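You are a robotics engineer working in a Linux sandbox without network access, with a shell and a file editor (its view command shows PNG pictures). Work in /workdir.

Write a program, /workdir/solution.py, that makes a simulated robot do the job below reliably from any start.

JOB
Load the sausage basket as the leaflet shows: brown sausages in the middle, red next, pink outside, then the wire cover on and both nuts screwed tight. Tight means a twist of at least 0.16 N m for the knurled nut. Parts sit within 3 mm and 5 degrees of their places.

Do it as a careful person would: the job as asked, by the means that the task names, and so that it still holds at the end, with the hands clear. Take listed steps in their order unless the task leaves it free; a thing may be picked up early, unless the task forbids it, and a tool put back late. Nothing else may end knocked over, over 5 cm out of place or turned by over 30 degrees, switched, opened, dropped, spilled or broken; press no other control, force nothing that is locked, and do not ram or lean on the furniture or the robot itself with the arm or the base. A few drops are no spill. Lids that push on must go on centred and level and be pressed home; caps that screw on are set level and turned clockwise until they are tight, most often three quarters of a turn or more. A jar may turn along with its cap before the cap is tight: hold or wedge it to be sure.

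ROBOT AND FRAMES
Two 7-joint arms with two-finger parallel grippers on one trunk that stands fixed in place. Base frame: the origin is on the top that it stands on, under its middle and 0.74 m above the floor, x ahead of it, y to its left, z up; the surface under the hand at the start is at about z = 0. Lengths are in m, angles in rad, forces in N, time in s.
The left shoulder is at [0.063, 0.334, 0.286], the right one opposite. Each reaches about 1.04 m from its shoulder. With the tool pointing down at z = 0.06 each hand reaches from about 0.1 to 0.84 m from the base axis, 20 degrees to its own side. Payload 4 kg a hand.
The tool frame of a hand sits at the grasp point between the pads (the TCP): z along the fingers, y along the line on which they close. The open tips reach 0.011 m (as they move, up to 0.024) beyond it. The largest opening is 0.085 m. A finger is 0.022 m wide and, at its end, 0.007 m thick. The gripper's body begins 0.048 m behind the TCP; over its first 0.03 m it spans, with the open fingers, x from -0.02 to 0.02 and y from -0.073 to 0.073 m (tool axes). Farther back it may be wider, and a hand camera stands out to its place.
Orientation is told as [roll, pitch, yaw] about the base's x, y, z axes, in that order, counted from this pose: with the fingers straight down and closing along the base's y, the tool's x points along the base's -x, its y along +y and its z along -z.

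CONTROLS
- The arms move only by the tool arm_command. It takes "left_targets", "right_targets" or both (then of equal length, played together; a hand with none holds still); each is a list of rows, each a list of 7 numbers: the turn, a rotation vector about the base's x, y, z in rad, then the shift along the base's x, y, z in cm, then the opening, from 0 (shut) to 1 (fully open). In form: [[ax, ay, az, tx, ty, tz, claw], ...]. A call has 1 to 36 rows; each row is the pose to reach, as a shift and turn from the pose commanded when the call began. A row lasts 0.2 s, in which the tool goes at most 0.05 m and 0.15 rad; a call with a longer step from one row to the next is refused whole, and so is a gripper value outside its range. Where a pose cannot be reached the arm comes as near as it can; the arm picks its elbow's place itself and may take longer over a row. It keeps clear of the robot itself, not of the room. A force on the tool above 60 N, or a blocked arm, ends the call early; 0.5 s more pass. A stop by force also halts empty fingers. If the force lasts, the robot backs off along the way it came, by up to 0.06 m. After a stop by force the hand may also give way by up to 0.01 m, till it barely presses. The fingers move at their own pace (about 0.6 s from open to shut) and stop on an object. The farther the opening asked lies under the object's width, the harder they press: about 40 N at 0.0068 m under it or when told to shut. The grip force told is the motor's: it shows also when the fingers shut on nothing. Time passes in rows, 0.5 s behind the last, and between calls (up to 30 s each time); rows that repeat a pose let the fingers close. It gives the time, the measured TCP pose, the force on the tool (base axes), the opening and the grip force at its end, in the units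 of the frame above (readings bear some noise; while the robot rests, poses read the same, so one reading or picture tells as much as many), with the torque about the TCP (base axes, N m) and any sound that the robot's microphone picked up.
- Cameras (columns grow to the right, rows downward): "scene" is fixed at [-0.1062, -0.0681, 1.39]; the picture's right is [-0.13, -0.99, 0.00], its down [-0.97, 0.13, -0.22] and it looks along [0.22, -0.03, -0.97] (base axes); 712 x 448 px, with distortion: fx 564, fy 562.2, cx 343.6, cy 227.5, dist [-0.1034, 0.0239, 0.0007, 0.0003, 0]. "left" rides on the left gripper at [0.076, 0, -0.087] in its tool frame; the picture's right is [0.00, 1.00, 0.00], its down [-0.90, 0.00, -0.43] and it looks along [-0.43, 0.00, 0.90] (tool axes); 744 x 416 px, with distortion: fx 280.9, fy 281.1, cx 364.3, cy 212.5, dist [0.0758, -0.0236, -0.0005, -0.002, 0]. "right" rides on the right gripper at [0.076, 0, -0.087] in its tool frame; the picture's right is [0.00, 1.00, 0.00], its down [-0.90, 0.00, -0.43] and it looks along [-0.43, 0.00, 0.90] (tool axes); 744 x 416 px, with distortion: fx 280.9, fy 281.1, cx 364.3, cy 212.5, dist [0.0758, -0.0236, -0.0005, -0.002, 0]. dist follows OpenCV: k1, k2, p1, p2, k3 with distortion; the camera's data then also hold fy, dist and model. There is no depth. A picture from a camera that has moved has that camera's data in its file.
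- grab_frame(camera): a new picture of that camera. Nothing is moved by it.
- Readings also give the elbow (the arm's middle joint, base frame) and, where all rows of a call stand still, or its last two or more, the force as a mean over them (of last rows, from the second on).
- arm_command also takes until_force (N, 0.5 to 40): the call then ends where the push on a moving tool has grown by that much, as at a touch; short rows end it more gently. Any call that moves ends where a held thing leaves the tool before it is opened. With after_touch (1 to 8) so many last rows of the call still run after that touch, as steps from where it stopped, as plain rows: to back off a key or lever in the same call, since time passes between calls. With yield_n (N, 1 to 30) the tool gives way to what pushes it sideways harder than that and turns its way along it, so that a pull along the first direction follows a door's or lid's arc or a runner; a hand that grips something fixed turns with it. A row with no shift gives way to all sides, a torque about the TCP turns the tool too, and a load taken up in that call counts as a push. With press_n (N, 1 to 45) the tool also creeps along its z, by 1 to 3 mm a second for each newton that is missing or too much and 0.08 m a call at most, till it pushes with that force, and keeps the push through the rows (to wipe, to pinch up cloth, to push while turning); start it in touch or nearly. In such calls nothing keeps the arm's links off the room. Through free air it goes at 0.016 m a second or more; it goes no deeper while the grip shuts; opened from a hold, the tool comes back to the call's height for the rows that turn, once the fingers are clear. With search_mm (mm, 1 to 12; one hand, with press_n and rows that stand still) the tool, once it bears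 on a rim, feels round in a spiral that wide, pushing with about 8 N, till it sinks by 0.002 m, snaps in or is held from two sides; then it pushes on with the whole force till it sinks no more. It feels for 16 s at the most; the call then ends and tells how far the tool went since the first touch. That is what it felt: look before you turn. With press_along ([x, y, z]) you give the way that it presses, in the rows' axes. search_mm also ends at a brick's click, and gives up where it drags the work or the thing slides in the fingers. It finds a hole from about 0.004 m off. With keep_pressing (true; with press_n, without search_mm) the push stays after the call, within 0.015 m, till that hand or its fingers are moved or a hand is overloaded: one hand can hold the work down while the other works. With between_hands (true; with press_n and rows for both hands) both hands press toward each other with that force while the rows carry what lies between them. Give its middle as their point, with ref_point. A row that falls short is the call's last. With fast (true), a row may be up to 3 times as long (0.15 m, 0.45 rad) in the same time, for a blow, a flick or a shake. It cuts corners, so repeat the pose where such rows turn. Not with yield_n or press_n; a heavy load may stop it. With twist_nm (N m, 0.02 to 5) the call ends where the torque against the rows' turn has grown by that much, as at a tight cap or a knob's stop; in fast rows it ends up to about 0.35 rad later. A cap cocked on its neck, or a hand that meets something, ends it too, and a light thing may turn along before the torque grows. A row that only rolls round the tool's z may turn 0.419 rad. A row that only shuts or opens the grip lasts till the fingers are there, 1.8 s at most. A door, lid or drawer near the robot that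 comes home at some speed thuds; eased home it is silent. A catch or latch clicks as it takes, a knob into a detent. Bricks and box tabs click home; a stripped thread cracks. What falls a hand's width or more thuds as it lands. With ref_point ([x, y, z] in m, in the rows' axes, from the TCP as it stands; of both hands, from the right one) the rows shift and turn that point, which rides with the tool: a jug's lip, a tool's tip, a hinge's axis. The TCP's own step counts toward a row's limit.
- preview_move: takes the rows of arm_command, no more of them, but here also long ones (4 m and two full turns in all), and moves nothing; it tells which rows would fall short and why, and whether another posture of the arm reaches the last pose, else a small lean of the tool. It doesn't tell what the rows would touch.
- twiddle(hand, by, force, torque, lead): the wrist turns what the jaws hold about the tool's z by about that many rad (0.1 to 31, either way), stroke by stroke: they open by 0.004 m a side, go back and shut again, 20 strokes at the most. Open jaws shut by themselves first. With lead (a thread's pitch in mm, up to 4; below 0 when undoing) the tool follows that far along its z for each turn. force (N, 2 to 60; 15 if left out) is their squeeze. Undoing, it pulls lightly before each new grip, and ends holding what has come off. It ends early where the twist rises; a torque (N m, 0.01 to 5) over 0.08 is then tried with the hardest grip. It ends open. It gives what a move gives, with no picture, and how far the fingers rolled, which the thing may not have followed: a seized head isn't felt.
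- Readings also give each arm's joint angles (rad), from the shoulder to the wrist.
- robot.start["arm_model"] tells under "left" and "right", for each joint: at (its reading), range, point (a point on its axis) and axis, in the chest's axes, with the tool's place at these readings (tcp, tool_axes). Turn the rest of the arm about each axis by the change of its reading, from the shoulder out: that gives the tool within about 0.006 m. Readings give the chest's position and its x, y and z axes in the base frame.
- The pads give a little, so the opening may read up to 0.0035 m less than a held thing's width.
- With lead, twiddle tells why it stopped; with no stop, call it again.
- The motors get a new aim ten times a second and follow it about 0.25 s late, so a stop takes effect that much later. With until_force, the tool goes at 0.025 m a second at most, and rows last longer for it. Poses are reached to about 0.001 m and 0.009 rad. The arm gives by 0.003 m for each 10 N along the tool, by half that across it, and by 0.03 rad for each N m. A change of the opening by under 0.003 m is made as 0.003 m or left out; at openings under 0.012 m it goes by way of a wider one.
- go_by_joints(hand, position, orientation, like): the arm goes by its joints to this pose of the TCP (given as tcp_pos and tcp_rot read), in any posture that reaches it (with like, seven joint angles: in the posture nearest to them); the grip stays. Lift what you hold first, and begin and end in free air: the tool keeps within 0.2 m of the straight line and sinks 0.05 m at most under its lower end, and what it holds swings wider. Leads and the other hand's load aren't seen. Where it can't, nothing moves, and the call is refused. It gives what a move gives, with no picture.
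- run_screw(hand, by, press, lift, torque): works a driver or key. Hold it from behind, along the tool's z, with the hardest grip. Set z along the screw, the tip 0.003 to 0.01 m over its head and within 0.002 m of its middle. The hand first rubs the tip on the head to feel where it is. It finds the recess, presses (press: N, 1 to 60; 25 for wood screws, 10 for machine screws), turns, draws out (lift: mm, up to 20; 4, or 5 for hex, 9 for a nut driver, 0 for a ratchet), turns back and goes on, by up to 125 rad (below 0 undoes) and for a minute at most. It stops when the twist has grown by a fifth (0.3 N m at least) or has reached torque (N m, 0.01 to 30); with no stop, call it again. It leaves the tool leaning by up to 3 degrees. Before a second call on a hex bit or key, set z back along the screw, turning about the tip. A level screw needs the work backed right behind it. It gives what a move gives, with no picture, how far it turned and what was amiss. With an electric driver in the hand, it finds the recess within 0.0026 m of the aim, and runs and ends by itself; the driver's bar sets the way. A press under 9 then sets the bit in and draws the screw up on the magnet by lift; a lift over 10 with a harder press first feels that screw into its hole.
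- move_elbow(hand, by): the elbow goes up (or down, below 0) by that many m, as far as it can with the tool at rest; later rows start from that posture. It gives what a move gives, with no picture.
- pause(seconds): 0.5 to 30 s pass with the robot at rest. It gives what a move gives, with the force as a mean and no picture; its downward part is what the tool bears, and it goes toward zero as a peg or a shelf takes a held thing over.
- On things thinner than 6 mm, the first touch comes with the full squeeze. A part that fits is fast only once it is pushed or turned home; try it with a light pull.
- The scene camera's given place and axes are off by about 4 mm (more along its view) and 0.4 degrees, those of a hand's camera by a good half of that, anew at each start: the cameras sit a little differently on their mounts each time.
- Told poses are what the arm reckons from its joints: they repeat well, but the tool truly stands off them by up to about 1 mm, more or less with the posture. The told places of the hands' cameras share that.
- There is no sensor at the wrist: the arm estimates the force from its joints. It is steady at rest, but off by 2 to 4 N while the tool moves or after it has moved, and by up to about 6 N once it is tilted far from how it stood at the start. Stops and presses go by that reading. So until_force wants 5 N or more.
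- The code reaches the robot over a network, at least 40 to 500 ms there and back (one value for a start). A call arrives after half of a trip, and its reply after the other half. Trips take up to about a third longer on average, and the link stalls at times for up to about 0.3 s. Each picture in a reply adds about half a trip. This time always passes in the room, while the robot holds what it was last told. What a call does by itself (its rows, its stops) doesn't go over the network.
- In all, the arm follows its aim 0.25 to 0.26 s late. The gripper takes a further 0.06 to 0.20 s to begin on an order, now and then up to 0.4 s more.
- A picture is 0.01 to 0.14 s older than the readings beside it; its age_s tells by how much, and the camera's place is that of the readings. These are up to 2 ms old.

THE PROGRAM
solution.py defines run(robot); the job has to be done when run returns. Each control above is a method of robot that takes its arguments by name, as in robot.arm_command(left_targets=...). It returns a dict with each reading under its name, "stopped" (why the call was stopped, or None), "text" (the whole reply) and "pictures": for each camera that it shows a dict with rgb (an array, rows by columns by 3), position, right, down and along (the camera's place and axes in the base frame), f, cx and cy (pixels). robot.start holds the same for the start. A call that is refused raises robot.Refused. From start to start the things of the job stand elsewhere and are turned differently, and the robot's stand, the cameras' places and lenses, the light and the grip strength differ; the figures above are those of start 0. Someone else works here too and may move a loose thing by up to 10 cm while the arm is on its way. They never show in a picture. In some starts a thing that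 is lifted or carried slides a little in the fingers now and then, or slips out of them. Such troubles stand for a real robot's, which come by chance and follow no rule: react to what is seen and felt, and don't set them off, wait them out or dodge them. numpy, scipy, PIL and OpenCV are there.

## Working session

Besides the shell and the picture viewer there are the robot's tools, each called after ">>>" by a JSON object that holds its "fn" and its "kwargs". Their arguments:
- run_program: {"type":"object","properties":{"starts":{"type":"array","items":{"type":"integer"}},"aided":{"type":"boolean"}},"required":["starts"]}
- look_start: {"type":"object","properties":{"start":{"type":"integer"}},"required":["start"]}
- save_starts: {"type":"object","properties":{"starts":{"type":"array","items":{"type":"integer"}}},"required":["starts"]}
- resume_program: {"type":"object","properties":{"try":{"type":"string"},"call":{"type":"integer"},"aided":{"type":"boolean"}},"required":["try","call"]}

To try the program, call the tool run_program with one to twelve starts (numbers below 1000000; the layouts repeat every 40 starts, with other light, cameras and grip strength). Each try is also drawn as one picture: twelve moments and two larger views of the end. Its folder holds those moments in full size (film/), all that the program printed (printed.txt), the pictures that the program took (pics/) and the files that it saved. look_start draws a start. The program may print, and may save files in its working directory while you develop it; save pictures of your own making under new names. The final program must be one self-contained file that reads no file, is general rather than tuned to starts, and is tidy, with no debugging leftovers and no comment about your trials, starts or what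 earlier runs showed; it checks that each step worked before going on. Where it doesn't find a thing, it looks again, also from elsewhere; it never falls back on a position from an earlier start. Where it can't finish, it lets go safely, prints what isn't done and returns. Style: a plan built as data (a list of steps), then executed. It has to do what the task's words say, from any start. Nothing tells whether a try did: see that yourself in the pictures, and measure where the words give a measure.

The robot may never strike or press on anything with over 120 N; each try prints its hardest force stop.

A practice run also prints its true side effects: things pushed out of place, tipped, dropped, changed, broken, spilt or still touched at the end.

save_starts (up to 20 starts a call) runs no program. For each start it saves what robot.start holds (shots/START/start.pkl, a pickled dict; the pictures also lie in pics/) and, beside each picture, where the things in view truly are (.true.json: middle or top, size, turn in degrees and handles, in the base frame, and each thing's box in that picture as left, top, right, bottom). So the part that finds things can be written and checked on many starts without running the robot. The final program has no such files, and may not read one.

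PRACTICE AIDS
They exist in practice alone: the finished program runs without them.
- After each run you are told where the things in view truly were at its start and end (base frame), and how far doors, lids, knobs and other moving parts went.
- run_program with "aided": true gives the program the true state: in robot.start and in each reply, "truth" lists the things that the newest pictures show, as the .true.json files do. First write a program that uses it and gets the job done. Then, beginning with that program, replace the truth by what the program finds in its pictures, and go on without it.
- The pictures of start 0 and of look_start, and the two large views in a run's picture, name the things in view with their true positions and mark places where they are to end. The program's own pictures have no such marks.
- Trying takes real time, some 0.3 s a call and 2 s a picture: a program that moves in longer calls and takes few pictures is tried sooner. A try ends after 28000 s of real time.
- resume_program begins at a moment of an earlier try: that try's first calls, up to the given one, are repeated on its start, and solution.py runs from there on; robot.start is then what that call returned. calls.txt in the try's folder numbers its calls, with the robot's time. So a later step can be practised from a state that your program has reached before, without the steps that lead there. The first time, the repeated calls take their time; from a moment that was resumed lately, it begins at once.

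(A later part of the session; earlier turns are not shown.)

```bash
cd /workdir; sed -n 1,420p solution.py
```

```text
"""Load the sausage basket: brown, red and pink sausages, then the wire cover, then both nuts.

Lengths are in m and angles in rad. A pose is a 4 x 4 matrix in the base frame.
"""
import itertools
from collections import Counter
from dataclasses import dataclass, replace

import cv2
import numpy as np
from scipy import ndimage
from scipy.spatial.transform import Rotation

HANDS = ("left", "right")
X, Y, Z = np.eye(3)
DOWN = np.diag([-1.0, 1.0, -1.0])
FULL_OPENING = 0.085
STIFFNESS = 3300    # of an arm along its tool, N / m

# The parts, in their own frames: x along their length, z up.
SAUSAGE_RADIUS, SAUSAGE_HALF = 0.0115, 0.0417
NUT_RADIUS, HUB_RADIUS, BORE_RADIUS = 0.0119, 0.0068, 0.00345
NUT_HALF, NUT_WAIST, NUT_LEAD = 0.008, -0.0022, 0.001       # the knurl lies above the waist, the hub below it
STUD_X, STUD_SHOULDER, STUD_TOP = 0.127, 0.0395, 0.052
BOARD, SLOT_Z, HANDLE_Z = 0.008, 0.026, 0.035
STARTED_NUT_Z, TIGHT_NUT_Z = 0.057, 0.0515
START_TURN = 0.5
SAUSAGES = ("brown", "red", "pink")


class Trouble(Exception):
    """A step did not work this time."""


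# ---------------------------------------------------------------- geometry

def turn(axis, angle):
    """Rotation matrices about the coordinate axis 0, 1 or 2."""
    i, j = (axis + 1) % 3, (axis + 2) % 3
    m = np.zeros(np.shape(angle) + (3, 3))
    m[..., axis, axis] = 1
    m[..., i, i] = m[..., j, j] = np.cos(angle)
    m[..., j, i] = np.sin(angle)
    m[..., i, j] = -m[..., j, i]
    return m


def pose(position=(0, 0, 0), axes=np.eye(3)):
    m = np.eye(4)
    m[:3, :3], m[:3, 3] = axes, position
    return m


def lying(x, y, z, yaw, lean=0.0):
    return pose((x, y, z), turn(2, yaw) @ turn(1, lean))


def shifted(frame, by):
    return pose(frame[:3, 3] + by, frame[:3, :3])


def carry(frame, points):
    return np.asarray(points, float) @ frame[:3, :3].T + frame[:3, 3]


def inverse(frame):
    return pose(-frame[:3, 3] @ frame[:3, :3], frame[:3, :3].T)


def heading(frame):
    return np.arctan2(-frame[0, 1], frame[1, 1])


def leaning(frame):
    """How far a frame is tipped about its own y."""
    return np.arctan2(-frame[2, 0], frame[2, 2])


def wrap(angle, period=2 * np.pi):
    return (angle + period / 2) % period - period / 2


def norm(vectors):
    return np.linalg.norm(vectors, axis=-1)


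def unit(vectors):
    return vectors / (norm(vectors)[..., None] + 1e-12)


def box(frame, low, high, radius=0.0):
    """A solid: the box between two corners in a frame, swollen by a radius."""
    low, high = np.array(low, float), np.array(high, float)
    return carry(frame, (low + high) / 2), frame[:3, :3], (high - low) / 2, radius


def rod(start, end, radius):
    along = np.subtract(end, start)
    axes = np.linalg.svd(along[None])[2].T
    return np.add(start, end) / 2, axes, X * norm(along) / 2, radius


def swollen(solids, by):
    return [(*solid[:3], solid[3] + by) for solid in solids]


def distance(points, solids):
    """From each point to the nearest of the solids; below zero inside one."""
    nearest = np.ones(points.shape[:-1])
    for centre, axes, half, radius in solids:
        over = np.abs((points - centre) @ axes) - half
        nearest = np.minimum(nearest, norm(np.maximum(over, 0)) + np.minimum(over.max(-1), 0) - radius)
    return nearest


# ---------------------------------------------------------------- the robot's shape

def finger_reach(opening):
    """How far the finger tips stand out beyond the TCP."""
    return np.sqrt(0.057 ** 2 - (opening / 2 - 0.0063) ** 2) - 0.033


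def hand_balls(opening):
    """The hand as balls (x, y, z, radius) in the tool frame."""
    tip, half = finger_reach(opening), opening / 2
    balls = [(0, 0, -0.072, 0.03), (0, 0, -0.11, 0.042), (0, 0, -0.16, 0.048), (0, 0, -0.21, 0.05),
             (0.08, 0, -0.095, 0.03), (0.05, 0.025, -0.165, 0.028), (0.05, -0.025, -0.165, 0.028)]
    for side in (1, -1):
        balls += [(0, side * (0.034 + 0.4 * half), -0.066, 0.024), (0, side * (half + 0.014), tip - 0.057, 0.018),
                  (0, side * (half + 0.008), tip - 0.036, 0.012), (0, side * (half + 0.008), tip - 0.023, 0.007)]
        balls += [(x, side * (half + 0.0035), tip - z, 0.004) for x in (-0.007, 0.007) for z in (0.004, 0.016)]
    return np.array(balls)


class Arm:
    """Kinematics of one arm; all methods take many postures at once."""
    UPPER, FORE, HAND = 0.4208, 0.3143, 0.3095
    LOW = np.array([-3.054, -2.199, -3.054, 0.035, -3.054, -2.042, -3.054])
    HIGH = np.array([3.054, 2.199, 3.054, 2.531, 3.054, 2.042, 3.054])
    RADII = np.array([0.05, 0.055, 0.07, 0.05, 0.045, 0.045, 0.062, 0.048])

    def __init__(self, hand):
        side = 1 if hand == "left" else -1
        self.shoulder = np.array([0.06, 0.33 * side, 0.2859])
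        self.offsets = 0.0117 * side, -0.0128 * side
        self.signs = np.array([-side, 1, side, 1, side, 1, side])

    def forward(self, joints):
        """Shoulder, elbow, wrist, TCP and the tool's axes."""
        t = np.moveaxis(joints * self.signs, -1, 0)
        first = turn(2, t[0]) @ turn(1, t[1])
        upper = first @ turn(2, t[2])
        fore = upper @ turn(1, t[3])
        tool = fore @ turn(2, t[4]) @ turn(1, t[5]) @ turn(2, t[6] + np.pi)
        shoulder = self.shoulder + self.offsets[0] * first[..., 1]
        elbow = shoulder + self.UPPER * upper[..., 2] + self.offsets[1] * upper[..., 1]
        wrist = elbow + self.FORE * fore[..., 2]
        return shoulder, elbow, wrist, wrist + self.HAND * tool[..., 2], tool

    def tool(self, joints):
        return pose(*self.forward(joints)[3:])

    def stretch(self, tool):
        """From the shoulder to the wrist."""
        return carry(tool, -self.HAND * Z) - self.shoulder

    def within_reach(self, tool):
        return 0.25 < norm(self.stretch(tool)) < 0.72

    def solve(self, tool):
        """The postures that reach a pose, finely spaced along the first joint."""
        reach, side = self.stretch(tool), self.offsets[1]
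        t0 = np.arctan2(reach[1], reach[0]) + np.linspace(-1.6, 1.6, 129)
        u = reach @ turn(2, t0) - self.offsets[0] * Y
        bend = (norm(u) ** 2 - side ** 2 - self.UPPER ** 2 - self.FORE ** 2) / (2 * self.UPPER * self.FORE)
        t3 = np.arccos(np.clip(bend, -1, 1))
        out, up = self.FORE * np.sin(t3), self.UPPER + self.FORE * bend
        swivel = u[:, 1] / np.hypot(out, side)
        real = (abs(bend) < 1) & (abs(swivel) < 1)
        t2 = np.arcsin(np.clip(swivel, -1, 1)) - np.arctan2(side, out)
        t1 = np.arctan2(u[:, 0], u[:, 2]) - np.arctan2(out * np.cos(t2) - side * np.sin(t2), up)
        m = np.swapaxes(turn(2, t0) @ turn(1, t1) @ turn(2, t2) @ turn(1, t3), 1, 2) @ tool[:3, :3]
        t4, t5 = np.arctan2(m[:, 1, 2], m[:, 0, 2]), np.arccos(np.clip(m[:, 2, 2], -1, 1))
        t6 = np.arctan2(m[:, 2, 1], -m[:, 2, 0]) - np.pi
        joints = wrap(np.stack([t0, t1, t2, t3, t4, t5, t6], 1)[real]) * self.signs
        return joints[self.slack(joints) > 0.1]

    def slack(self, joints):
        return np.minimum(joints - self.LOW, self.HIGH - joints).min(-1)

    def balls(self, joints):
        """The middles of balls of RADII along the links, then the TCP and the tool's axes."""
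        shoulder, elbow, wrist, tcp, axes = self.forward(joints)
        points = [shoulder + (elbow - shoulder) * f for f in (0.5, 0.75, 1)]
        points += [elbow + (wrist - elbow) * f for f in (0.25, 0.5, 0.75, 1)] + [wrist + 0.055 * axes[..., 2]]
        return np.stack(points, -2), tcp, axes

    def solids(self, joints):
        shoulder, elbow, wrist, tcp, axes = self.forward(joints)
        tool = pose(tcp, axes)
        return [rod(shoulder, elbow, 0.065), rod(elbow, wrist, 0.06), rod(wrist, carry(tool, -0.1 * Z), 0.05),
                box(tool, (0, -0.045, -0.17), (0.07, 0.045, -0.07), 0.03),
                box(tool, (0, -0.045, -0.07), (0, 0.045, 0.005), 0.022)]


def pillar(top):
    return rod(top * (1, 1, 0), top, 0.05)


ARMS = {hand: Arm(hand) for hand in HANDS}
PILLARS = [arm.shoulder for arm in ARMS.values()] + [0.065 * Z]     # the tops of the arms' columns and the mast's foot
MAST = [box(np.eye(4), (-0.1, -0.024, 0.098), (0.066, 0.024, 0.108), 0.004),
        rod((-0.005, 0, 0.09), (-0.08, 0, 0.11), 0.035), rod((0, 0, 0.09), (-0.2, 0, 0.75), 0.035)]
TRUNK = MAST + [pillar(top) for top in PILLARS]
TRUNK_BLINDS = MAST + [     # four crossed boxes make a pillar nearly round, so that what lies against it shows
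    box(lying(*top, yaw), (-0.047, -0.02, -top[2]), (0.047, 0.02, 0.02))
    for top in PILLARS for yaw in np.arange(4) * np.pi / 4]
HEAD = rod((-0.15, 0.03, 0.83), (-0.15, -0.03, 0.83), 0.11)


def rest_postures(edge):
    """The arms fold back out of the way; with the fence close by, the right one stays in front and goes high."""
    right = [-0.3, -0.8, -0.25, 1.45, 0, 1.85, 0] if edge < -0.405 else [0.6, 0.25, 0.25, 0.8, 0, 1.75, 0]
    return {"left": np.array([-0.5, -0.35, 0, 1.45, 0, 1.7, 0]), "right": np.array(right)}


class Space:
    """The room that one arm has, given the tall things, the other arm and what the hand holds."""
    TRAVEL_HEIGHT = 0.085

    def __init__(self, hand, tall, other_joints, opening, load=()):
        self.arm, other = ARMS[hand], other_hand(hand)
        self.solids = [*tall, *TRUNK, HEAD, *swollen(ARMS[other].solids(other_joints), 0.015)]
        self.column = [pillar(ARMS[other].shoulder)]
        self.opening, self.balls = opening, np.vstack([hand_balls(opening), *load])

    def hand_gap(self, tool, small=()):
        """Clearance of the hand; its thick parts keep a wider berth of small things and the other arm's column."""
        points, radii = carry(tool, self.balls[:, :3]), self.balls[:, 3]
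        gaps = (distance(points, self.solids), distance(points, small) - 0.02 * (radii > 0.025),
                distance(points, self.column) - 0.006 * (radii > 0.02), points[:, 2])
        return (np.min(gaps, 0) - radii).min()

    def link_gap(self, joints):
        points, tcp, axes = self.arm.balls(joints)
        gap = np.minimum(distance(points, self.solids), points[..., 2] - self.TRAVEL_HEIGHT) - Arm.RADII
        camera = tcp + axes @ (0.06, 0, -0.12)
        return np.minimum(gap.min(-1), norm(points[..., :3, :] - camera[..., None, :]).min(-1) - 0.13)

    def travel_gap(self, joints):
        """Clearance on the way, where the hand stays above the things on the table."""
        tcp, axes = self.arm.forward(joints)[3:]
        points = tcp[..., None, :] + self.balls[:, :3] @ np.swapaxes(axes, -1, -2)
        gap = np.minimum(distance(points, self.solids), points[..., 2] - self.TRAVEL_HEIGHT) - self.balls[:, 3]
        return np.minimum(gap.min(-1), self.link_gap(joints))

    def posture(self, tools, leap=0.7):
        """The easiest posture for the first pose from which the others follow: (strain, joints) or None."""
        if not all(self.arm.within_reach(tool) for tool in tools):
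            return None
        for count, tool in enumerate(tools):
            joints = self.arm.solve(tool)
            gap = self.link_gap(joints)
            joints, gap = joints[gap > 0.012], gap[gap > 0.012]
            if not len(joints):
                return None
            strain = (20 * np.maximum(0.07 - gap, 0) + 2 * np.maximum(0.4 - self.arm.slack(joints), 0)
                      + 2 * np.maximum(0.7 - joints[:, 3], 0) + 2 * np.maximum(0.5 - abs(joints[:, 5]), 0)
                      + 2 * np.maximum(abs(joints[:, 0]) - 1.7, 0) + 2 * np.maximum(-0.6 - joints[:, 1], 0)
                      + 0.3 * joints[:, 2] ** 2)
            if count == 0:
                first, last, worst = joints, joints, strain
                continue
            steps = abs(last[:, None] - joints).max(-1)
            nearest = norm(last[:, None] - joints).argmin(1)
            worst = np.maximum(worst, strain[nearest]) + 99 * (steps[np.arange(len(last)), nearest] > leap)
            last = joints[nearest]
        return (worst.min(), first[worst.argmin()]) if worst.min() < 99 else None

    def route(self, start, goal, random):
        """Postures from start to goal with clear straight joint moves between them."""
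        ends = self.travel_gap(np.array([start, goal]))

        def clear(a, b):
            way = np.linspace(a, b, int(abs(b - a).max() / 0.03) + 2)
            least = np.minimum(ends[0] - 0.002 + 0.03 * norm(way - start), ends[1] - 0.002 + 0.03 * norm(way - goal))
            return bool((self.travel_gap(way) > np.minimum(least, 0.02)).all())

        def shortened(way):
            last = next(i for i in range(len(way) - 1, 0, -1) if i == 1 or clear(way[0], way[i]))
            return way[-1:] if last == len(way) - 1 else [way[last], *shortened(way[last:])]

        def length(way):
            return norm(np.diff(way, axis=0)).sum()

        if clear(start, goal):
            return [goal]
        outs, ins = [[start]], [[goal]]     # the clear ways from either end
        for spread in (0.15, 0.3) + (0.5, 0.8) * 6:
            firsts, lasts = (random.choice([way[-1] for way in ways], 400) for ways in (outs, ins))
            vias = firsts + (lasts - firsts) * random.random((400, 1)) + random.normal(0, spread, (400, 7))
            downward = self.arm.forward(vias)[4][:, 2, 2] < -0.55
            vias = vias[downward & (self.arm.slack(vias) > 0.1) & (self.travel_gap(vias) > 0.035)]
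            for ways in (outs, ins):
                steps = norm(vias[:, None] - [way[-1] for way in ways])
                longer = [ways[steps[i].argmin()] + [vias[i]] for i in np.argsort(steps.min(1))[:40]]
                ways += [way for way in longer if clear(*way[-2:])]
            pairs = sorted(itertools.product(outs, ins), key=lambda pair: norm(pair[0][-1] - pair[1][-1]))
            ways = [shortened(out + into[::-1]) for out, into in pairs[:40] if clear(out[-1], into[-1])]
            if ways:
                return min(ways, key=lambda way: length([start, *way]))
        raise Trouble("no clear way for the arm")


def other_hand(hand):
    return HANDS[1 - HANDS.index(hand)]


# ---------------------------------------------------------------- things, and ways to take them

BASKET_BARS = [np.sort(bar, 0) for side in (1, -1) for bar in (     # rails, end bars and racks, each by two corners
    ((-0.137, side * 0.056, 0.005), (0.137, side * 0.063, 0.0228)),
    ((side * 0.1163, -0.056, 0.005), (side * 0.137, 0.056, 0.0127)),
    ((-0.1163, side * 0.0283, 0.005), (0.1163, side * 0.0378, 0.0135)))]
WIRE_RADIUS = 0.00125
COVER_WIRES = ([((-0.127, y, 0.002), (0.127, y, 0.002)) for y in (0.0501, 0.0331, 0.0161, -0.0161, -0.0331, -0.0501)]
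               + [((x, -0.05, 0.006), (x, 0.05, 0.006)) for x in (0.04, -0.04)]
               + [((x, y, 0.0026), (x, 5 * y, 0.0026)) for x in (0.127, -0.127) for y in (0.01, -0.01)])


@dataclass(eq=False)
class Thing:
    """Sausages and nuts have their frame in the middle, basket and cover at the underside."""
    kind: str
    frame: np.ndarray
    turned: float = None    # how far a nut is screwed on, once its thread has caught
    tight: bool = False
    doubt: float = 0.01     # how far off the frame may be
    seen: bool = False      # whether the newest picture showed it
    dazzled: bool = False   # whether that picture was burnt out there
    held: bool = False
    placed: bool = False    # whether the inspections found it in its seat
    offsets: tuple = ()     # how far from its seat each of them saw it
    colours: tuple = ()     # what each clear look took a sausage for
    hemmed: bool = False    # whether the fingers met something on their way round it
    lost: bool = False

    @property
    def place(self):
        return self.frame[:3, 3]

    @property
    def fallen(self):
        return self.frame[2, 2] < 0.85

    def solids(self):
        frame = self.frame
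        if self.kind in SAUSAGES:
            return [box(frame, -SAUSAGE_HALF * X, SAUSAGE_HALF * X, SAUSAGE_RADIUS)]
        if self.kind == "nut":
            return [box(frame, (-0.005, -0.005, -0.001), (0.005, 0.005, 0.001), 0.007)]
        if self.kind == "cover":
            return [box(frame, (-0.13, -0.052, 0), (0.13, 0.052, 0.003)),
                    box(frame, (-0.05, -0.009, 0.006), (0.05, 0.009, 0.043))]
        return ([box(frame, *bar) for bar in BASKET_BARS]
                + [box(frame, (-0.117, y - 0.005, 0), (0.117, y + 0.005, 0.027)) for y in (0.033, -0.033)]
                + [box(frame, (x, 0, 0), (x, 0, top - radius), radius)
                   for x in (STUD_X, -STUD_X) for top, radius in ((STUD_SHOULDER, 0.007), (STUD_TOP, 0.003))])

    def blinds(self):
        """The solids that hide what lies behind them."""
        if self.kind != "cover":
            return self.solids()
        return self.solids()[1:] + [box(self.frame, *np.sort(wire, 0), WIRE_RADIUS) for wire in COVER_WIRES]


@dataclass(eq=False)
class Goal:
    """Where a thing is to go: a frame on another thing or, without one, on the table."""
    seat: np.ndarray
    base: Thing = None

    @property
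    def frame(self):
        return self.base.frame @ self.seat if self.base else self.seat


@dataclass
class Grip:
    """How the fingers take one kind of thing."""
    width: float        # the opening that reads when it is held
    squeeze: float      # the opening to ask for
    ready: float        # the opening on the way down
    release: float      # the opening that lets it go
    middle: float       # the height in the thing's frame that the fingers aim at
    depth: float        # how far below that the tips go
    floor: float        # how far below that a corner of the tips may go
    yaws: tuple
    rolls: tuple
    shifts: tuple
    outline: list       # the thing as balls, in its frame
    rough: bool = False     # whether it only serves to move the thing to a better spot
    lead: float = 0.005     # how far leaning fingers reach past the place that they aim at

    def tool(self, pitch, shift=0.0):
        """The tool's pose in the thing's frame."""
        axes = turn(1, pitch) @ DOWN
        corner = 0.004 + 0.007 * abs(np.sin(pitch)) - 0.004 * abs(np.cos(pitch))
        height = self.middle + np.sign(axes[2, 2]) * min(self.depth, self.floor - corner)
        return pose((shift + self.lead * axes[0, 2], 0, height) - finger_reach(self.width) * axes[:, 2], axes)

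    def load(self, in_hand):
        """The held thing as balls in the tool frame."""
        balls = np.array(self.outline, float)
        return [np.column_stack([carry(in_hand, balls[:, :3]), balls[:, 3]])]


GRIPS = dict.fromkeys(SAUSAGES, Grip(
    0.0223, 0.0195, 0.034, 0.029, 0.0, 0.0065, 0.009, (0, np.pi), (0, 0.15, -0.15, 0.3, -0.3), (0, 0.013, -0.013),
    [(x, 0, 0, SAUSAGE_RADIUS) for x in np.linspace(-SAUSAGE_HALF, SAUSAGE_HALF, 5)]))
```

>>> {"fn": "run_program", "kwargs": {"starts": [234,235,236,237,238,239,240,241,242,243,244,245]}}

```text
start 234: the program ran to its end; ended at 851 s after 366 calls; force stops 0; side effects: none; picture: runs/049_start234/film.png
truly, at the start (base frame, m): sausage basket middle [0.26, -0.07, 0.026], turned -90.0 degrees; pork sausage middle [0.364, 0.177, 0.02], turned -11.0 degrees; chorizo sausage middle [0.193, 0.231, 0.016], turned 128.0 degrees; beef sausage middle [0.305, 0.183, 0.02], turned -6.0 degrees; beef sausage middle [0.345, -0.308, 0.02], turned 5.0 degrees; chorizo sausage middle [0.522, -0.328, 0.012], turned -94.0 degrees; pork sausage middle [0.198, -0.3, 0.02], turned 55.0 degrees; wire cover middle [0.403, -0.063, 0.022], turned -87.0 degrees; knurled nut middle [0.527, 0.223, 0.008], turned -83.0 degrees; knurled nut middle [0.069, -0.2, 0.008], turned 171.0 degrees; leaflet middle [0.579, -0.037, 0.133], turned -90.0 degrees; meat board middle [0.305, 0.183, 0.004], turned -96.0 degrees; courgette slice middle [0.406, 0.328, 0.022], turned -130.0 degrees; corn wheel middle [0.33, 0.328, 0.023], turned 110.0 degrees; meat board middle [0.285, -0.308, 0.004], turned -90.0 degrees; onion slice middle [0.254, 0.328, 0.02], turned -10.0 degrees
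truly, at the end (base frame, m): sausage basket middle [0.26, -0.07, 0.026], turned -90.0 degrees; pork sausage middle [0.26, 0.025, 0.026], turned -90.0 degrees; chorizo sausage middle [0.26, -0.128, 0.026], turned -90.0 degrees; beef sausage middle [0.26, -0.05, 0.026], turned 90.0 degrees; beef sausage middle [0.26, -0.089, 0.026], turned -90.0 degrees; chorizo sausage middle [0.26, -0.013, 0.026], turned 90.0 degrees; pork sausage middle [0.26, -0.165, 0.026], turned 90.0 degrees; wire cover middle [0.26, -0.071, 0.061], turned -90.0 degrees; knurled nut middle [0.26, 0.057, 0.051], turned -156.0 degrees; knurled nut middle [0.26, -0.197, 0.051], turned 179.0 degrees
the red is not where it was

start 235: the program ran to its end; ended at 2347 s after 784 calls; force stops 0; side effects: none; picture: runs/049_start235/film.png
truly, at the start (base frame, m): sausage basket middle [0.27, -0.471, 0.026], turned -90.0 degrees; pork sausage middle [0.351, -0.215, 0.02], turned -24.0 degrees; chorizo sausage middle [0.163, -0.24, 0.019], turned 73.0 degrees; beef sausage middle [0.262, -0.236, 0.02], turned 2.0 degrees; beef sausage middle [0.46, -0.742, 0.012], turned 89.0 degrees; chorizo sausage middle [0.315, -0.727, 0.02], turned -10.0 degrees; pork sausage middle [0.125, -0.679, 0.012], turned 16.0 degrees; wire cover middle [0.442, -0.461, 0.022], turned -91.0 degrees; knurled nut middle [0.419, -0.196, 0.008], turned 118.0 degrees; knurled nut middle [0.078, -0.436, 0.008], turned -23.0 degrees; corn wheel middle [0.33, -0.072, 0.023], turned 110.0 degrees; courgette slice middle [0.406, -0.072, 0.022], turned -130.0 degrees; corn wheel middle [0.406, 0.003, 0.023], turned -170.0 degrees; onion slice middle [0.33, 0.003, 0.02], turned 70.0 degrees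; vegetable board middle [0.33, 0.003, 0.004], turned -90.0 degrees; onion slice middle [0.254, -0.072, 0.02], turned -10.0 degrees
truly, at the end (base frame, m): sausage basket middle [0.27, -0.471, 0.026], turned -90.0 degrees; pork sausage middle [0.27, -0.566, 0.026], turned -90.0 degrees; chorizo sausage middle [0.27, -0.414, 0.026], turned -90.0 degrees; beef sausage middle [0.27, -0.453, 0.026], turned -90.0 degrees; beef sausage middle [0.27, -0.491, 0.026], turned -90.0 degrees; chorizo sausage middle [0.269, -0.529, 0.026], turned -90.0 degrees; pork sausage middle [0.27, -0.377, 0.026], turned -90.0 degrees; wire cover middle [0.442, -0.461, 0.022], turned -91.0 degrees; knurled nut middle [0.419, -0.196, 0.008], turned 118.0 degrees; knurled nut middle [0.078, -0.436, 0.008], turned -23.0 degrees
not found: cover
not found: cover
not found: cover
not found: cover
not found: cover
not found: cover
not found: cover
not found: cover
not found: cover
not found: cover
not found: cover
not found: cover
not found: cover
not found: cover
not found: cover
not found: cover
not found: cover
not found: cover
not found: cover
not found: cover
not found: cover
not found: cover
not found: cover
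not found: cover
not found: cover
not found: cover
not found: cover
not found: cover
not found: cover
Not done: wire cover on the studs
Not done: nuts started on the studs
Not done: nuts screwed tight

start 236: the program ran to its end; ended at 1267 s after 562 calls; force stops 0; side effects: none; picture: runs/049_start236/film.png
truly, at the start (base frame, m): sausage basket middle [0.211, -0.327, 0.026], turned -88.0 degrees; pork sausage middle [0.309, -0.029, 0.02], turned -12.0 degrees; chorizo sausage middle [0.044, -0.207, 0.012], turned 125.0 degrees; beef sausage middle [0.244, -0.069, 0.02], turned 6.0 degrees; beef sausage middle [0.263, -0.595, 0.02], turned 2.0 degrees; chorizo sausage middle [0.203, -0.592, 0.02], turned -3.0 degrees; wire cover middle [0.365, -0.32, 0.022], turned -90.0 degrees; knurled nut middle [0.405, -0.099, 0.008], turned -18.0 degrees; knurled nut middle [0.497, -0.524, 0.008], turned 169.0 degrees; courgette slice middle [0.356, 0.078, 0.022], turned -130.0 degrees; leaflet middle [0.545, -0.258, 0.133], turned -91.0 degrees; corn wheel middle [0.28, 0.078, 0.023], turned 110.0 degrees; meat board middle [0.244, -0.069, 0.004], turned -84.0 degrees; corn wheel middle [0.356, 0.153, 0.023], turned -170.0 degrees; onion slice middle [0.204, 0.078, 0.02], turned -10.0 degrees; onion slice middle [0.28, 0.153, 0.02], turned 70.0 degrees
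truly, at the end (base frame, m): sausage basket middle [0.211, -0.326, 0.026], turned -89.0 degrees; pork sausage middle [0.208, -0.232, 0.026], turned 92.0 degrees; chorizo sausage middle [0.21, -0.27, 0.026], turned 91.0 degrees; beef sausage middle [0.211, -0.307, 0.026], turned 91.0 degrees; beef sausage middle [0.212, -0.346, 0.026], turned -89.0 degrees; chorizo sausage middle [0.213, -0.384, 0.026], turned -89.0 degrees; pork sausage middle [0.212, -0.42, 0.026], turned 91.0 degrees; wire cover middle [0.211, -0.326, 0.061], turned -88.0 degrees; knurled nut middle [0.208, -0.199, 0.051], turned -56.0 degrees; knurled nut middle [0.214, -0.453, 0.051], turned -89.0 degrees
stopped in row 5 (left hand): the held thing left the tool; the commanded pose is now the measured one
the red is not in the fingers
stopped (right hand): the held thing left the tool; the commanded pose is now the measured one
the red is not in the fingers
something is in the fingers' way at the red
something is in the fingers' way at the red
the nut is not where it was

start 237: the program ran to its end; ended at 1170 s after 466 calls; force stops 0; side effects: none; picture: runs/049_start237/film.png
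truly, at the start (base frame, m): sausage basket middle [0.23, -0.256, 0.026], turned -89.0 degrees; pork sausage middle [0.407, -0.084, 0.012], turned 129.0 degrees; chorizo sausage middle [0.188, 0.005, 0.02], turned -133.0 degrees; beef sausage middle [0.271, -0.015, 0.02], turned -9.0 degrees; beef sausage middle [0.272, -0.532, 0.02], turned 11.0 degrees; chorizo sausage middle [0.205, -0.523, 0.02], turned -175.0 degrees; pork sausage middle [0.153, -0.543, 0.02], turned 1.0 degrees; wire cover middle [0.384, -0.285, 0.022], turned -89.0 degrees; knurled nut middle [0.408, -0.117, 0.008], turned 105.0 degrees; knurled nut middle [0.435, -0.478, 0.008], turned 176.0 degrees; leaflet middle [0.587, -0.155, 0.133], turned -89.0 degrees; meat board middle [0.271, -0.015, 0.004], turned -99.0 degrees; courgette slice middle [0.406, 0.128, 0.022], turned -130.0 degrees; corn wheel middle [0.33, 0.128, 0.023], turned 110.0 degrees; meat board middle [0.213, -0.537, 0.004], turned -84.0 degrees; onion slice middle [0.254, 0.128, 0.02], turned -10.0 degrees
truly, at the end (base frame, m): sausage basket middle [0.229, -0.256, 0.026], turned -88.0 degrees; pork sausage middle [0.226, -0.161, 0.026], turned 69.0 degrees; chorizo sausage middle [0.227, -0.199, 0.026], turned -88.0 degrees; beef sausage middle [0.228, -0.238, 0.026], turned -125.0 degrees; beef sausage middle [0.229, -0.275, 0.026], turned -88.0 degrees; chorizo sausage middle [0.23, -0.313, 0.026], turned 92.0 degrees; pork sausage middle [0.232, -0.351, 0.026], turned -88.0 degrees; wire cover middle [0.229, -0.256, 0.061], turned -88.0 degrees; knurled nut middle [0.225, -0.129, 0.051], turned -88.0 degrees; knurled nut middle [0.233, -0.383, 0.051], turned 135.0 degrees
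the brown is not where it was

start 238: the program ran to its end; ended at 969 s after 394 calls; force stops 0; side effects: none; picture: runs/049_start238/film.png
truly, at the start (base frame, m): sausage basket middle [0.268, -0.066, 0.026], turned -94.0 degrees; pork sausage middle [0.341, 0.213, 0.02], turned 170.0 degrees; chorizo sausage middle [0.235, 0.255, 0.02], turned 80.0 degrees; beef sausage middle [0.128, 0.038, 0.012], turned -177.0 degrees; beef sausage middle [0.395, -0.301, 0.02], turned 20.0 degrees; chorizo sausage middle [0.338, -0.317, 0.02], turned 15.0 degrees; pork sausage middle [0.28, -0.333, 0.02], turned 10.0 degrees; wire cover middle [0.415, -0.07, 0.022], turned -90.0 degrees; knurled nut middle [0.45, 0.211, 0.008], turned -124.0 degrees; knurled nut middle [0.568, -0.333, 0.008], turned -109.0 degrees; meat board middle [0.338, -0.317, 0.004], turned -75.0 degrees; leaflet middle [0.596, -0.075, 0.133], turned -86.0 degrees; courgette slice middle [0.406, 0.328, 0.022], turned -130.0 degrees; meat board middle [0.252, 0.192, 0.004], turned -95.0 degrees; corn wheel middle [0.33, 0.328, 0.023], turned 110.0 degrees; onion slice middle [0.254, 0.328, 0.02], turned -10.0 degrees
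truly, at the end (base frame, m): sausage basket middle [0.267, -0.065, 0.026], turned -94.0 degrees; pork sausage middle [0.275, 0.029, 0.026], turned 86.0 degrees; chorizo sausage middle [0.271, -0.008, 0.026], turned 86.0 degrees; beef sausage middle [0.269, -0.047, 0.026], turned 86.0 degrees; beef sausage middle [0.266, -0.084, 0.026], turned 86.0 degrees; chorizo sausage middle [0.263, -0.122, 0.026], turned 86.0 degrees; pork sausage middle [0.261, -0.159, 0.026], turned -94.0 degrees; wire cover middle [0.267, -0.065, 0.061], turned -94.0 degrees; knurled nut middle [0.276, 0.062, 0.051], turned -160.0 degrees; knurled nut middle [0.259, -0.192, 0.051], turned 82.0 degrees
stopped in row 4 (right hand): the held thing left the tool; the commanded pose is now the measured one
the brown is not in the fingers

start 239: the program ran to its end; ended at 903 s after 349 calls; force stops 0; side effects: none; picture: runs/049_start239/film.png
truly, at the start (base frame, m): sausage basket middle [0.263, -0.175, 0.026], turned -84.0 degrees; pork sausage middle [0.441, 0.04, 0.012], turned 165.0 degrees; chorizo sausage middle [0.199, 0.092, 0.02], turned 175.0 degrees; beef sausage middle [0.063, -0.161, 0.012], turned -178.0 degrees; beef sausage middle [0.357, -0.43, 0.02], turned 6.0 degrees; chorizo sausage middle [0.297, -0.431, 0.02], turned 1.0 degrees; pork sausage middle [0.237, -0.432, 0.02], turned -4.0 degrees; wire cover middle [0.411, -0.188, 0.022], turned -90.0 degrees; knurled nut middle [0.528, 0.122, 0.008], turned -53.0 degrees; knurled nut middle [0.433, -0.425, 0.008], turned 47.0 degrees; leaflet middle [0.593, -0.132, 0.133], turned -91.0 degrees; meat board middle [0.297, -0.431, 0.004], turned -89.0 degrees; meat board middle [0.29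, 0.064, 0.004], turned -88.0 degrees; corn wheel middle [0.33, 0.228, 0.023], turned 110.0 degrees; courgette slice middle [0.406, 0.228, 0.022], turned -130.0 degrees
truly, at the end (base frame, m): sausage basket middle [0.263, -0.176, 0.026], turned -84.0 degrees; pork sausage middle [0.254, -0.081, 0.026], turned 96.0 degrees; chorizo sausage middle [0.258, -0.118, 0.026], turned 96.0 degrees; beef sausage middle [0.261, -0.156, 0.026], turned 96.0 degrees; beef sausage middle [0.265, -0.195, 0.026], turned -84.0 degrees; chorizo sausage middle [0.269, -0.233, 0.026], turned -84.0 degrees; pork sausage middle [0.273, -0.27, 0.026], turned -84.0 degrees; wire cover middle [0.263, -0.176, 0.061], turned -84.0 degrees; knurled nut middle [0.251, -0.049, 0.051], turned -94.0 degrees; knurled nut middle [0.276, -0.302, 0.051], turned 1.0 degrees

start 240: the program ran to its end; ended at 1075 s after 425 calls; force stops 0; side effects: none; picture: runs/049_start240/film.png
truly, at the start (base frame, m): sausage basket middle [0.245, -0.111, 0.026], turned -94.0 degrees; pork sausage middle [0.338, 0.205, 0.016], turned 81.0 degrees; chorizo sausage middle [0.125, 0.166, 0.019], turned 85.0 degrees; beef sausage middle [0.229, 0.14, 0.02], turned 11.0 degrees; beef sausage middle [0.305, -0.39, 0.02], turned 1.0 degrees; chorizo sausage middle [0.245, -0.386, 0.02], turned -4.0 degrees; pork sausage middle [0.169, -0.361, 0.02], turned 177.0 degrees; wire cover middle [0.416, -0.137, 0.022], turned -82.0 degrees; knurled nut middle [0.391, 0.118, 0.008], turned 122.0 degrees; knurled nut middle [0.418, -0.34, 0.008], turned -72.0 degrees; leaflet middle [0.607, -0.143, 0.133], turned -93.0 degrees; meat board middle [0.245, -0.386, 0.004], turned -94.0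 degrees
truly, at the end (base frame, m): sausage basket middle [0.245, -0.111, 0.026], turned -94.0 degrees; pork sausage middle [0.251, -0.017, 0.026], turned -93.0 degrees; chorizo sausage middle [0.249, -0.054, 0.026], turned -94.0 degrees; beef sausage middle [0.246, -0.092, 0.026], turned 86.0 degrees; beef sausage middle [0.243, -0.13, 0.026], turned -94.0 degrees; chorizo sausage middle [0.241, -0.168, 0.026], turned -94.0 degrees; pork sausage middle [0.238, -0.207, 0.026], turned 86.0 degrees; wire cover middle [0.244, -0.112, 0.061], turned -94.0 degrees; knurled nut middle [0.253, 0.015, 0.051], turned 76.0 degrees; knurled nut middle [0.237, -0.238, 0.051], turned -165.0 degrees
the arm came to another posture
not found: nut
the red is not where it was
stopped in row 5 (right hand): the held thing left the tool; the commanded pose is now the measured one
the red is not in the fingers

start 241: the program ran to its end; ended at 883 s after 354 calls; force stops 0; side effects: none; picture: runs/049_start241/film.png
truly, at the start (base frame, m): sausage basket middle [0.254, -0.169, 0.026], turned -90.0 degrees; pork sausage middle [0.421, 0.091, 0.012], turned 133.0 degrees; chorizo sausage middle [0.131, 0.159, 0.012], turned -35.0 degrees; beef sausage middle [0.216, 0.044, 0.02], turned 72.0 degrees; beef sausage middle [0.316, -0.417, 0.02], turned 1.0 degrees; chorizo sausage middle [0.256, -0.413, 0.02], turned -4.0 degrees; pork sausage middle [0.196, -0.409, 0.02], turned -9.0 degrees; wire cover middle [0.395, -0.187, 0.022], turned -89.0 degrees; knurled nut middle [0.44, -0.02, 0.008], turned -85.0 degrees; knurled nut middle [0.441, -0.434, 0.008], turned 85.0 degrees; leaflet middle [0.6, -0.126, 0.133], turned -88.0 degrees; meat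 board middle [0.256, -0.413, 0.004], turned -94.0 degrees; courgette slice middle [0.406, 0.228, 0.022], turned -130.0 degrees; meat board middle [0.246, 0.077, 0.004], turned -76.0 degrees; corn wheel middle [0.33, 0.228, 0.023], turned 110.0 degrees
truly, at the end (base frame, m): sausage basket middle [0.254, -0.169, 0.026], turned -90.0 degrees; pork sausage middle [0.255, -0.074, 0.026], turned 89.0 degrees; chorizo sausage middle [0.254, -0.113, 0.026], turned 90.0 degrees; beef sausage middle [0.254, -0.15, 0.026], turned 90.0 degrees; beef sausage middle [0.254, -0.189, 0.026], turned -90.0 degrees; chorizo sausage middle [0.254, -0.227, 0.026], turned -90.0 degrees; pork sausage middle [0.254, -0.264, 0.026], turned -90.0 degrees; wire cover middle [0.254, -0.17, 0.061], turned -90.0 degrees; knurled nut middle [0.255, -0.042, 0.051], turned -134.0 degrees; knurled nut middle [0.254, -0.296, 0.051], turned 32.0 degrees

start 242: the program ran to its end; ended at 928 s after 398 calls; force stops 0; side effects: none; picture: runs/049_start242/film.png
truly, at the start (base frame, m): sausage basket middle [0.225, -0.014, 0.026], turned -91.0 degrees; pork sausage middle [0.414, 0.245, 0.017], turned 86.0 degrees; chorizo sausage middle [0.198, 0.209, 0.018], turned 81.0 degrees; beef sausage middle [0.301, 0.244, 0.02], turned 0.0 degrees; beef sausage middle [0.305, -0.294, 0.02], turned 5.0 degrees; chorizo sausage middle [0.245, -0.294, 0.02], turned 0.0 degrees; pork sausage middle [0.022, -0.16, 0.012], turned 28.0 degrees; wire cover middle [0.365, -0.02, 0.022], turned -90.0 degrees; knurled nut middle [0.128, 0.155, 0.008], turned 21.0 degrees; knurled nut middle [0.254, -0.188, 0.008], turned -179.0 degrees; leaflet middle [0.541, -0.034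, 0.133], turned -92.0 degrees; meat board middle [0.301, 0.244, 0.004], turned -90.0 degrees; courgette slice middle [0.356, 0.378, 0.022], turned -130.0 degrees; meat board middle [0.245, -0.294, 0.004], turned -90.0 degrees; corn wheel middle [0.28, 0.378, 0.023], turned 110.0 degrees; corn wheel middle [0.356, 0.453, 0.023], turned -170.0 degrees
truly, at the end (base frame, m): sausage basket middle [0.225, -0.014, 0.026], turned -91.0 degrees; pork sausage middle [0.226, 0.081, 0.026], turned 89.0 degrees; chorizo sausage middle [0.226, 0.043, 0.026], turned 89.0 degrees; beef sausage middle [0.225, 0.005, 0.026], turned 89.0 degrees; beef sausage middle [0.224, -0.033, 0.026], turned -91.0 degrees; chorizo sausage middle [0.223, -0.072, 0.026], turned -91.0 degrees; pork sausage middle [0.223, -0.109, 0.026], turned 89.0 degrees; wire cover middle [0.226, -0.014, 0.061], turned -91.0 degrees; knurled nut middle [0.227, 0.113, 0.051], turned -6.0 degrees; knurled nut middle [0.223, -0.141, 0.051], turned 162.0 degrees
stopped in row 4 (left hand): the held thing left the tool; the commanded pose is now the measured one
the red is not in the fingers
stopped in row 5 (left hand): the held thing left the tool; the commanded pose is now the measured one
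the cover is not in the fingers

start 243: the program ran to its end; ended at 947 s after 389 calls; force stops 0; side effects: none; picture: runs/049_start243/film.png
truly, at the start (base frame, m): sausage basket middle [0.27, -0.066, 0.026], turned -90.0 degrees; pork sausage middle [0.379, 0.172, 0.02], turned -38.0 degrees; chorizo sausage middle [0.089, 0.173, 0.012], turned 64.0 degrees; beef sausage middle [0.224, 0.156, 0.02], turned -162.0 degrees; beef sausage middle [0.309, -0.329, 0.02], turned -3.0 degrees; chorizo sausage middle [0.53, -0.353, 0.012], turned -77.0 degrees; pork sausage middle [0.19, -0.314, 0.02], turned -13.0 degrees; wire cover middle [0.422, -0.066, 0.022], turned -90.0 degrees; knurled nut middle [0.17, 0.014, 0.008], turned 37.0 degrees; knurled nut middle [0.48, -0.296, 0.008], turned -140.0 degrees; leaflet middle [0.587, -0.046, 0.133], turned -90.0 degrees; meat board middle [0.25, -0.322, 0.004], turned -98.0 degrees; meat board middle [0.302, 0.161, 0.004], turned -91.0 degrees; courgette slice middle [0.406, 0.328, 0.022], turned -130.0 degrees
truly, at the end (base frame, m): sausage basket middle [0.269, -0.067, 0.026], turned -90.0 degrees; pork sausage middle [0.27, 0.028, 0.026], turned -90.0 degrees; chorizo sausage middle [0.27, -0.01, 0.026], turned 89.0 degrees; beef sausage middle [0.269, -0.048, 0.026], turned -90.0 degrees; beef sausage middle [0.27, -0.086, 0.026], turned -90.0 degrees; chorizo sausage middle [0.269, -0.123, 0.026], turned -90.0 degrees; pork sausage middle [0.269, -0.162, 0.026], turned -90.0 degrees; wire cover middle [0.269, -0.067, 0.061], turned -90.0 degrees; knurled nut middle [0.268, -0.194, 0.051], turned 49.0 degrees; knurled nut middle [0.27, 0.06, 0.051], turned -93.0 degrees

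start 244: the program ran to its end; ended at 1075 s after 428 calls; force stops 0; side effects: none; picture: runs/049_start244/film.png
truly, at the start (base frame, m): sausage basket middle [0.211, -0.408, 0.026], turned -95.0 degrees; pork sausage middle [0.288, -0.114, 0.016], turned -83.0 degrees; chorizo sausage middle [0.051, -0.156, 0.017], turned 60.0 degrees; beef sausage middle [0.163, -0.167, 0.02], turned 4.0 degrees; beef sausage middle [0.217, -0.656, 0.02], turned -1.0 degrees; chorizo sausage middle [0.158, -0.649, 0.02], turned -6.0 degrees; pork sausage middle [0.071, -0.662, 0.02], turned 6.0 degrees; wire cover middle [0.364, -0.45, 0.022], turned -89.0 degrees; knurled nut middle [0.408, -0.253, 0.008], turned -48.0 degrees; knurled nut middle [0.052, -0.406, 0.008], turned 168.0 degrees; meat board middle [0.158, -0.649, 0.004], turned -96.0 degrees; courgette slice middle [0.356, -0.022, 0.022], turned -130.0 degrees; corn wheel middle [0.356, 0.053, 0.023], turned -170.0 degrees; leaflet middle [0.564, 0.255, 0.133], turned -90.0 degrees; onion slice middle [0.356, 0.128, 0.02], turned 150.0 degrees; corn wheel middle [0.28, -0.022, 0.023], turned 110.0 degrees
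truly, at the end (base frame, m): sausage basket middle [0.211, -0.407, 0.026], turned -95.0 degrees; pork sausage middle [0.203, -0.501, 0.026], turned -95.0 degrees; chorizo sausage middle [0.216, -0.349, 0.026], turned 85.0 degrees; beef sausage middle [0.209, -0.426, 0.026], turned -94.0 degrees; beef sausage middle [0.213, -0.389, 0.026], turned -95.0 degrees; chorizo sausage middle [0.207, -0.463, 0.026], turned -95.0 degrees; pork sausage middle [0.219, -0.312, 0.026], turned -95.0 degrees; wire cover middle [0.211, -0.407, 0.061], turned -95.0 degrees; knurled nut middle [0.222, -0.28, 0.051], turned -127.0 degrees; knurled nut middle [0.201, -0.533, 0.051], turned -95.0 degrees

start 245: the program ran to its end; ended at 860 s after 373 calls; force stops 0; side effects: none; picture: runs/049_start245/film.png
truly, at the start (base frame, m): sausage basket middle [0.265, -0.067, 0.026], turned -96.0 degrees; pork sausage middle [0.44, 0.208, 0.012], turned -56.0 degrees; chorizo sausage middle [0.073, 0.219, 0.017], turned 63.0 degrees; beef sausage middle [0.182, 0.159, 0.02], turned 1.0 degrees; beef sausage middle [0.398, -0.322, 0.02], turned -176.0 degrees; chorizo sausage middle [0.301, -0.297, 0.02], turned 7.0 degrees; pork sausage middle [0.064, -0.181, 0.012], turned 98.0 degrees; wire cover middle [0.421, -0.082, 0.022], turned -90.0 degrees; knurled nut middle [0.352, 0.135, 0.008], turned 141.0 degrees; knurled nut middle [0.448, -0.26, 0.008], turned -28.0 degrees; courgette slice middle [0.406, 0.328, 0.022], turned -130.0 degrees; leaflet middle [0.604, -0.08, 0.133], turned -89.0 degrees; corn wheel middle [0.33, 0.328, 0.023], turned 110.0 degrees; corn wheel middle [0.406, 0.403, 0.023], turned -170.0 degrees; onion slice middle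 [0.254, 0.328, 0.02], turned -10.0 degrees; meat board middle [0.182, 0.159, 0.004], turned -89.0 degrees
truly, at the end (base frame, m): sausage basket middle [0.266, -0.071, 0.026], turned -96.0 degrees; pork sausage middle [0.273, 0.024, 0.026], turned -96.0 degrees; chorizo sausage middle [0.27, -0.014, 0.026], turned 84.0 degrees; beef sausage middle [0.267, -0.052, 0.026], turned 84.0 degrees; beef sausage middle [0.263, -0.089, 0.026], turned 84.0 degrees; chorizo sausage middle [0.259, -0.127, 0.026], turned 85.0 degrees; pork sausage middle [0.256, -0.165, 0.026], turned 84.0 degrees; wire cover middle [0.266, -0.071, 0.061], turned -95.0 degrees; knurled nut middle [0.278, 0.056, 0.051], turned 105.0 degrees; knurled nut middle [0.253, -0.197, 0.051], turned -91.0 degrees
```

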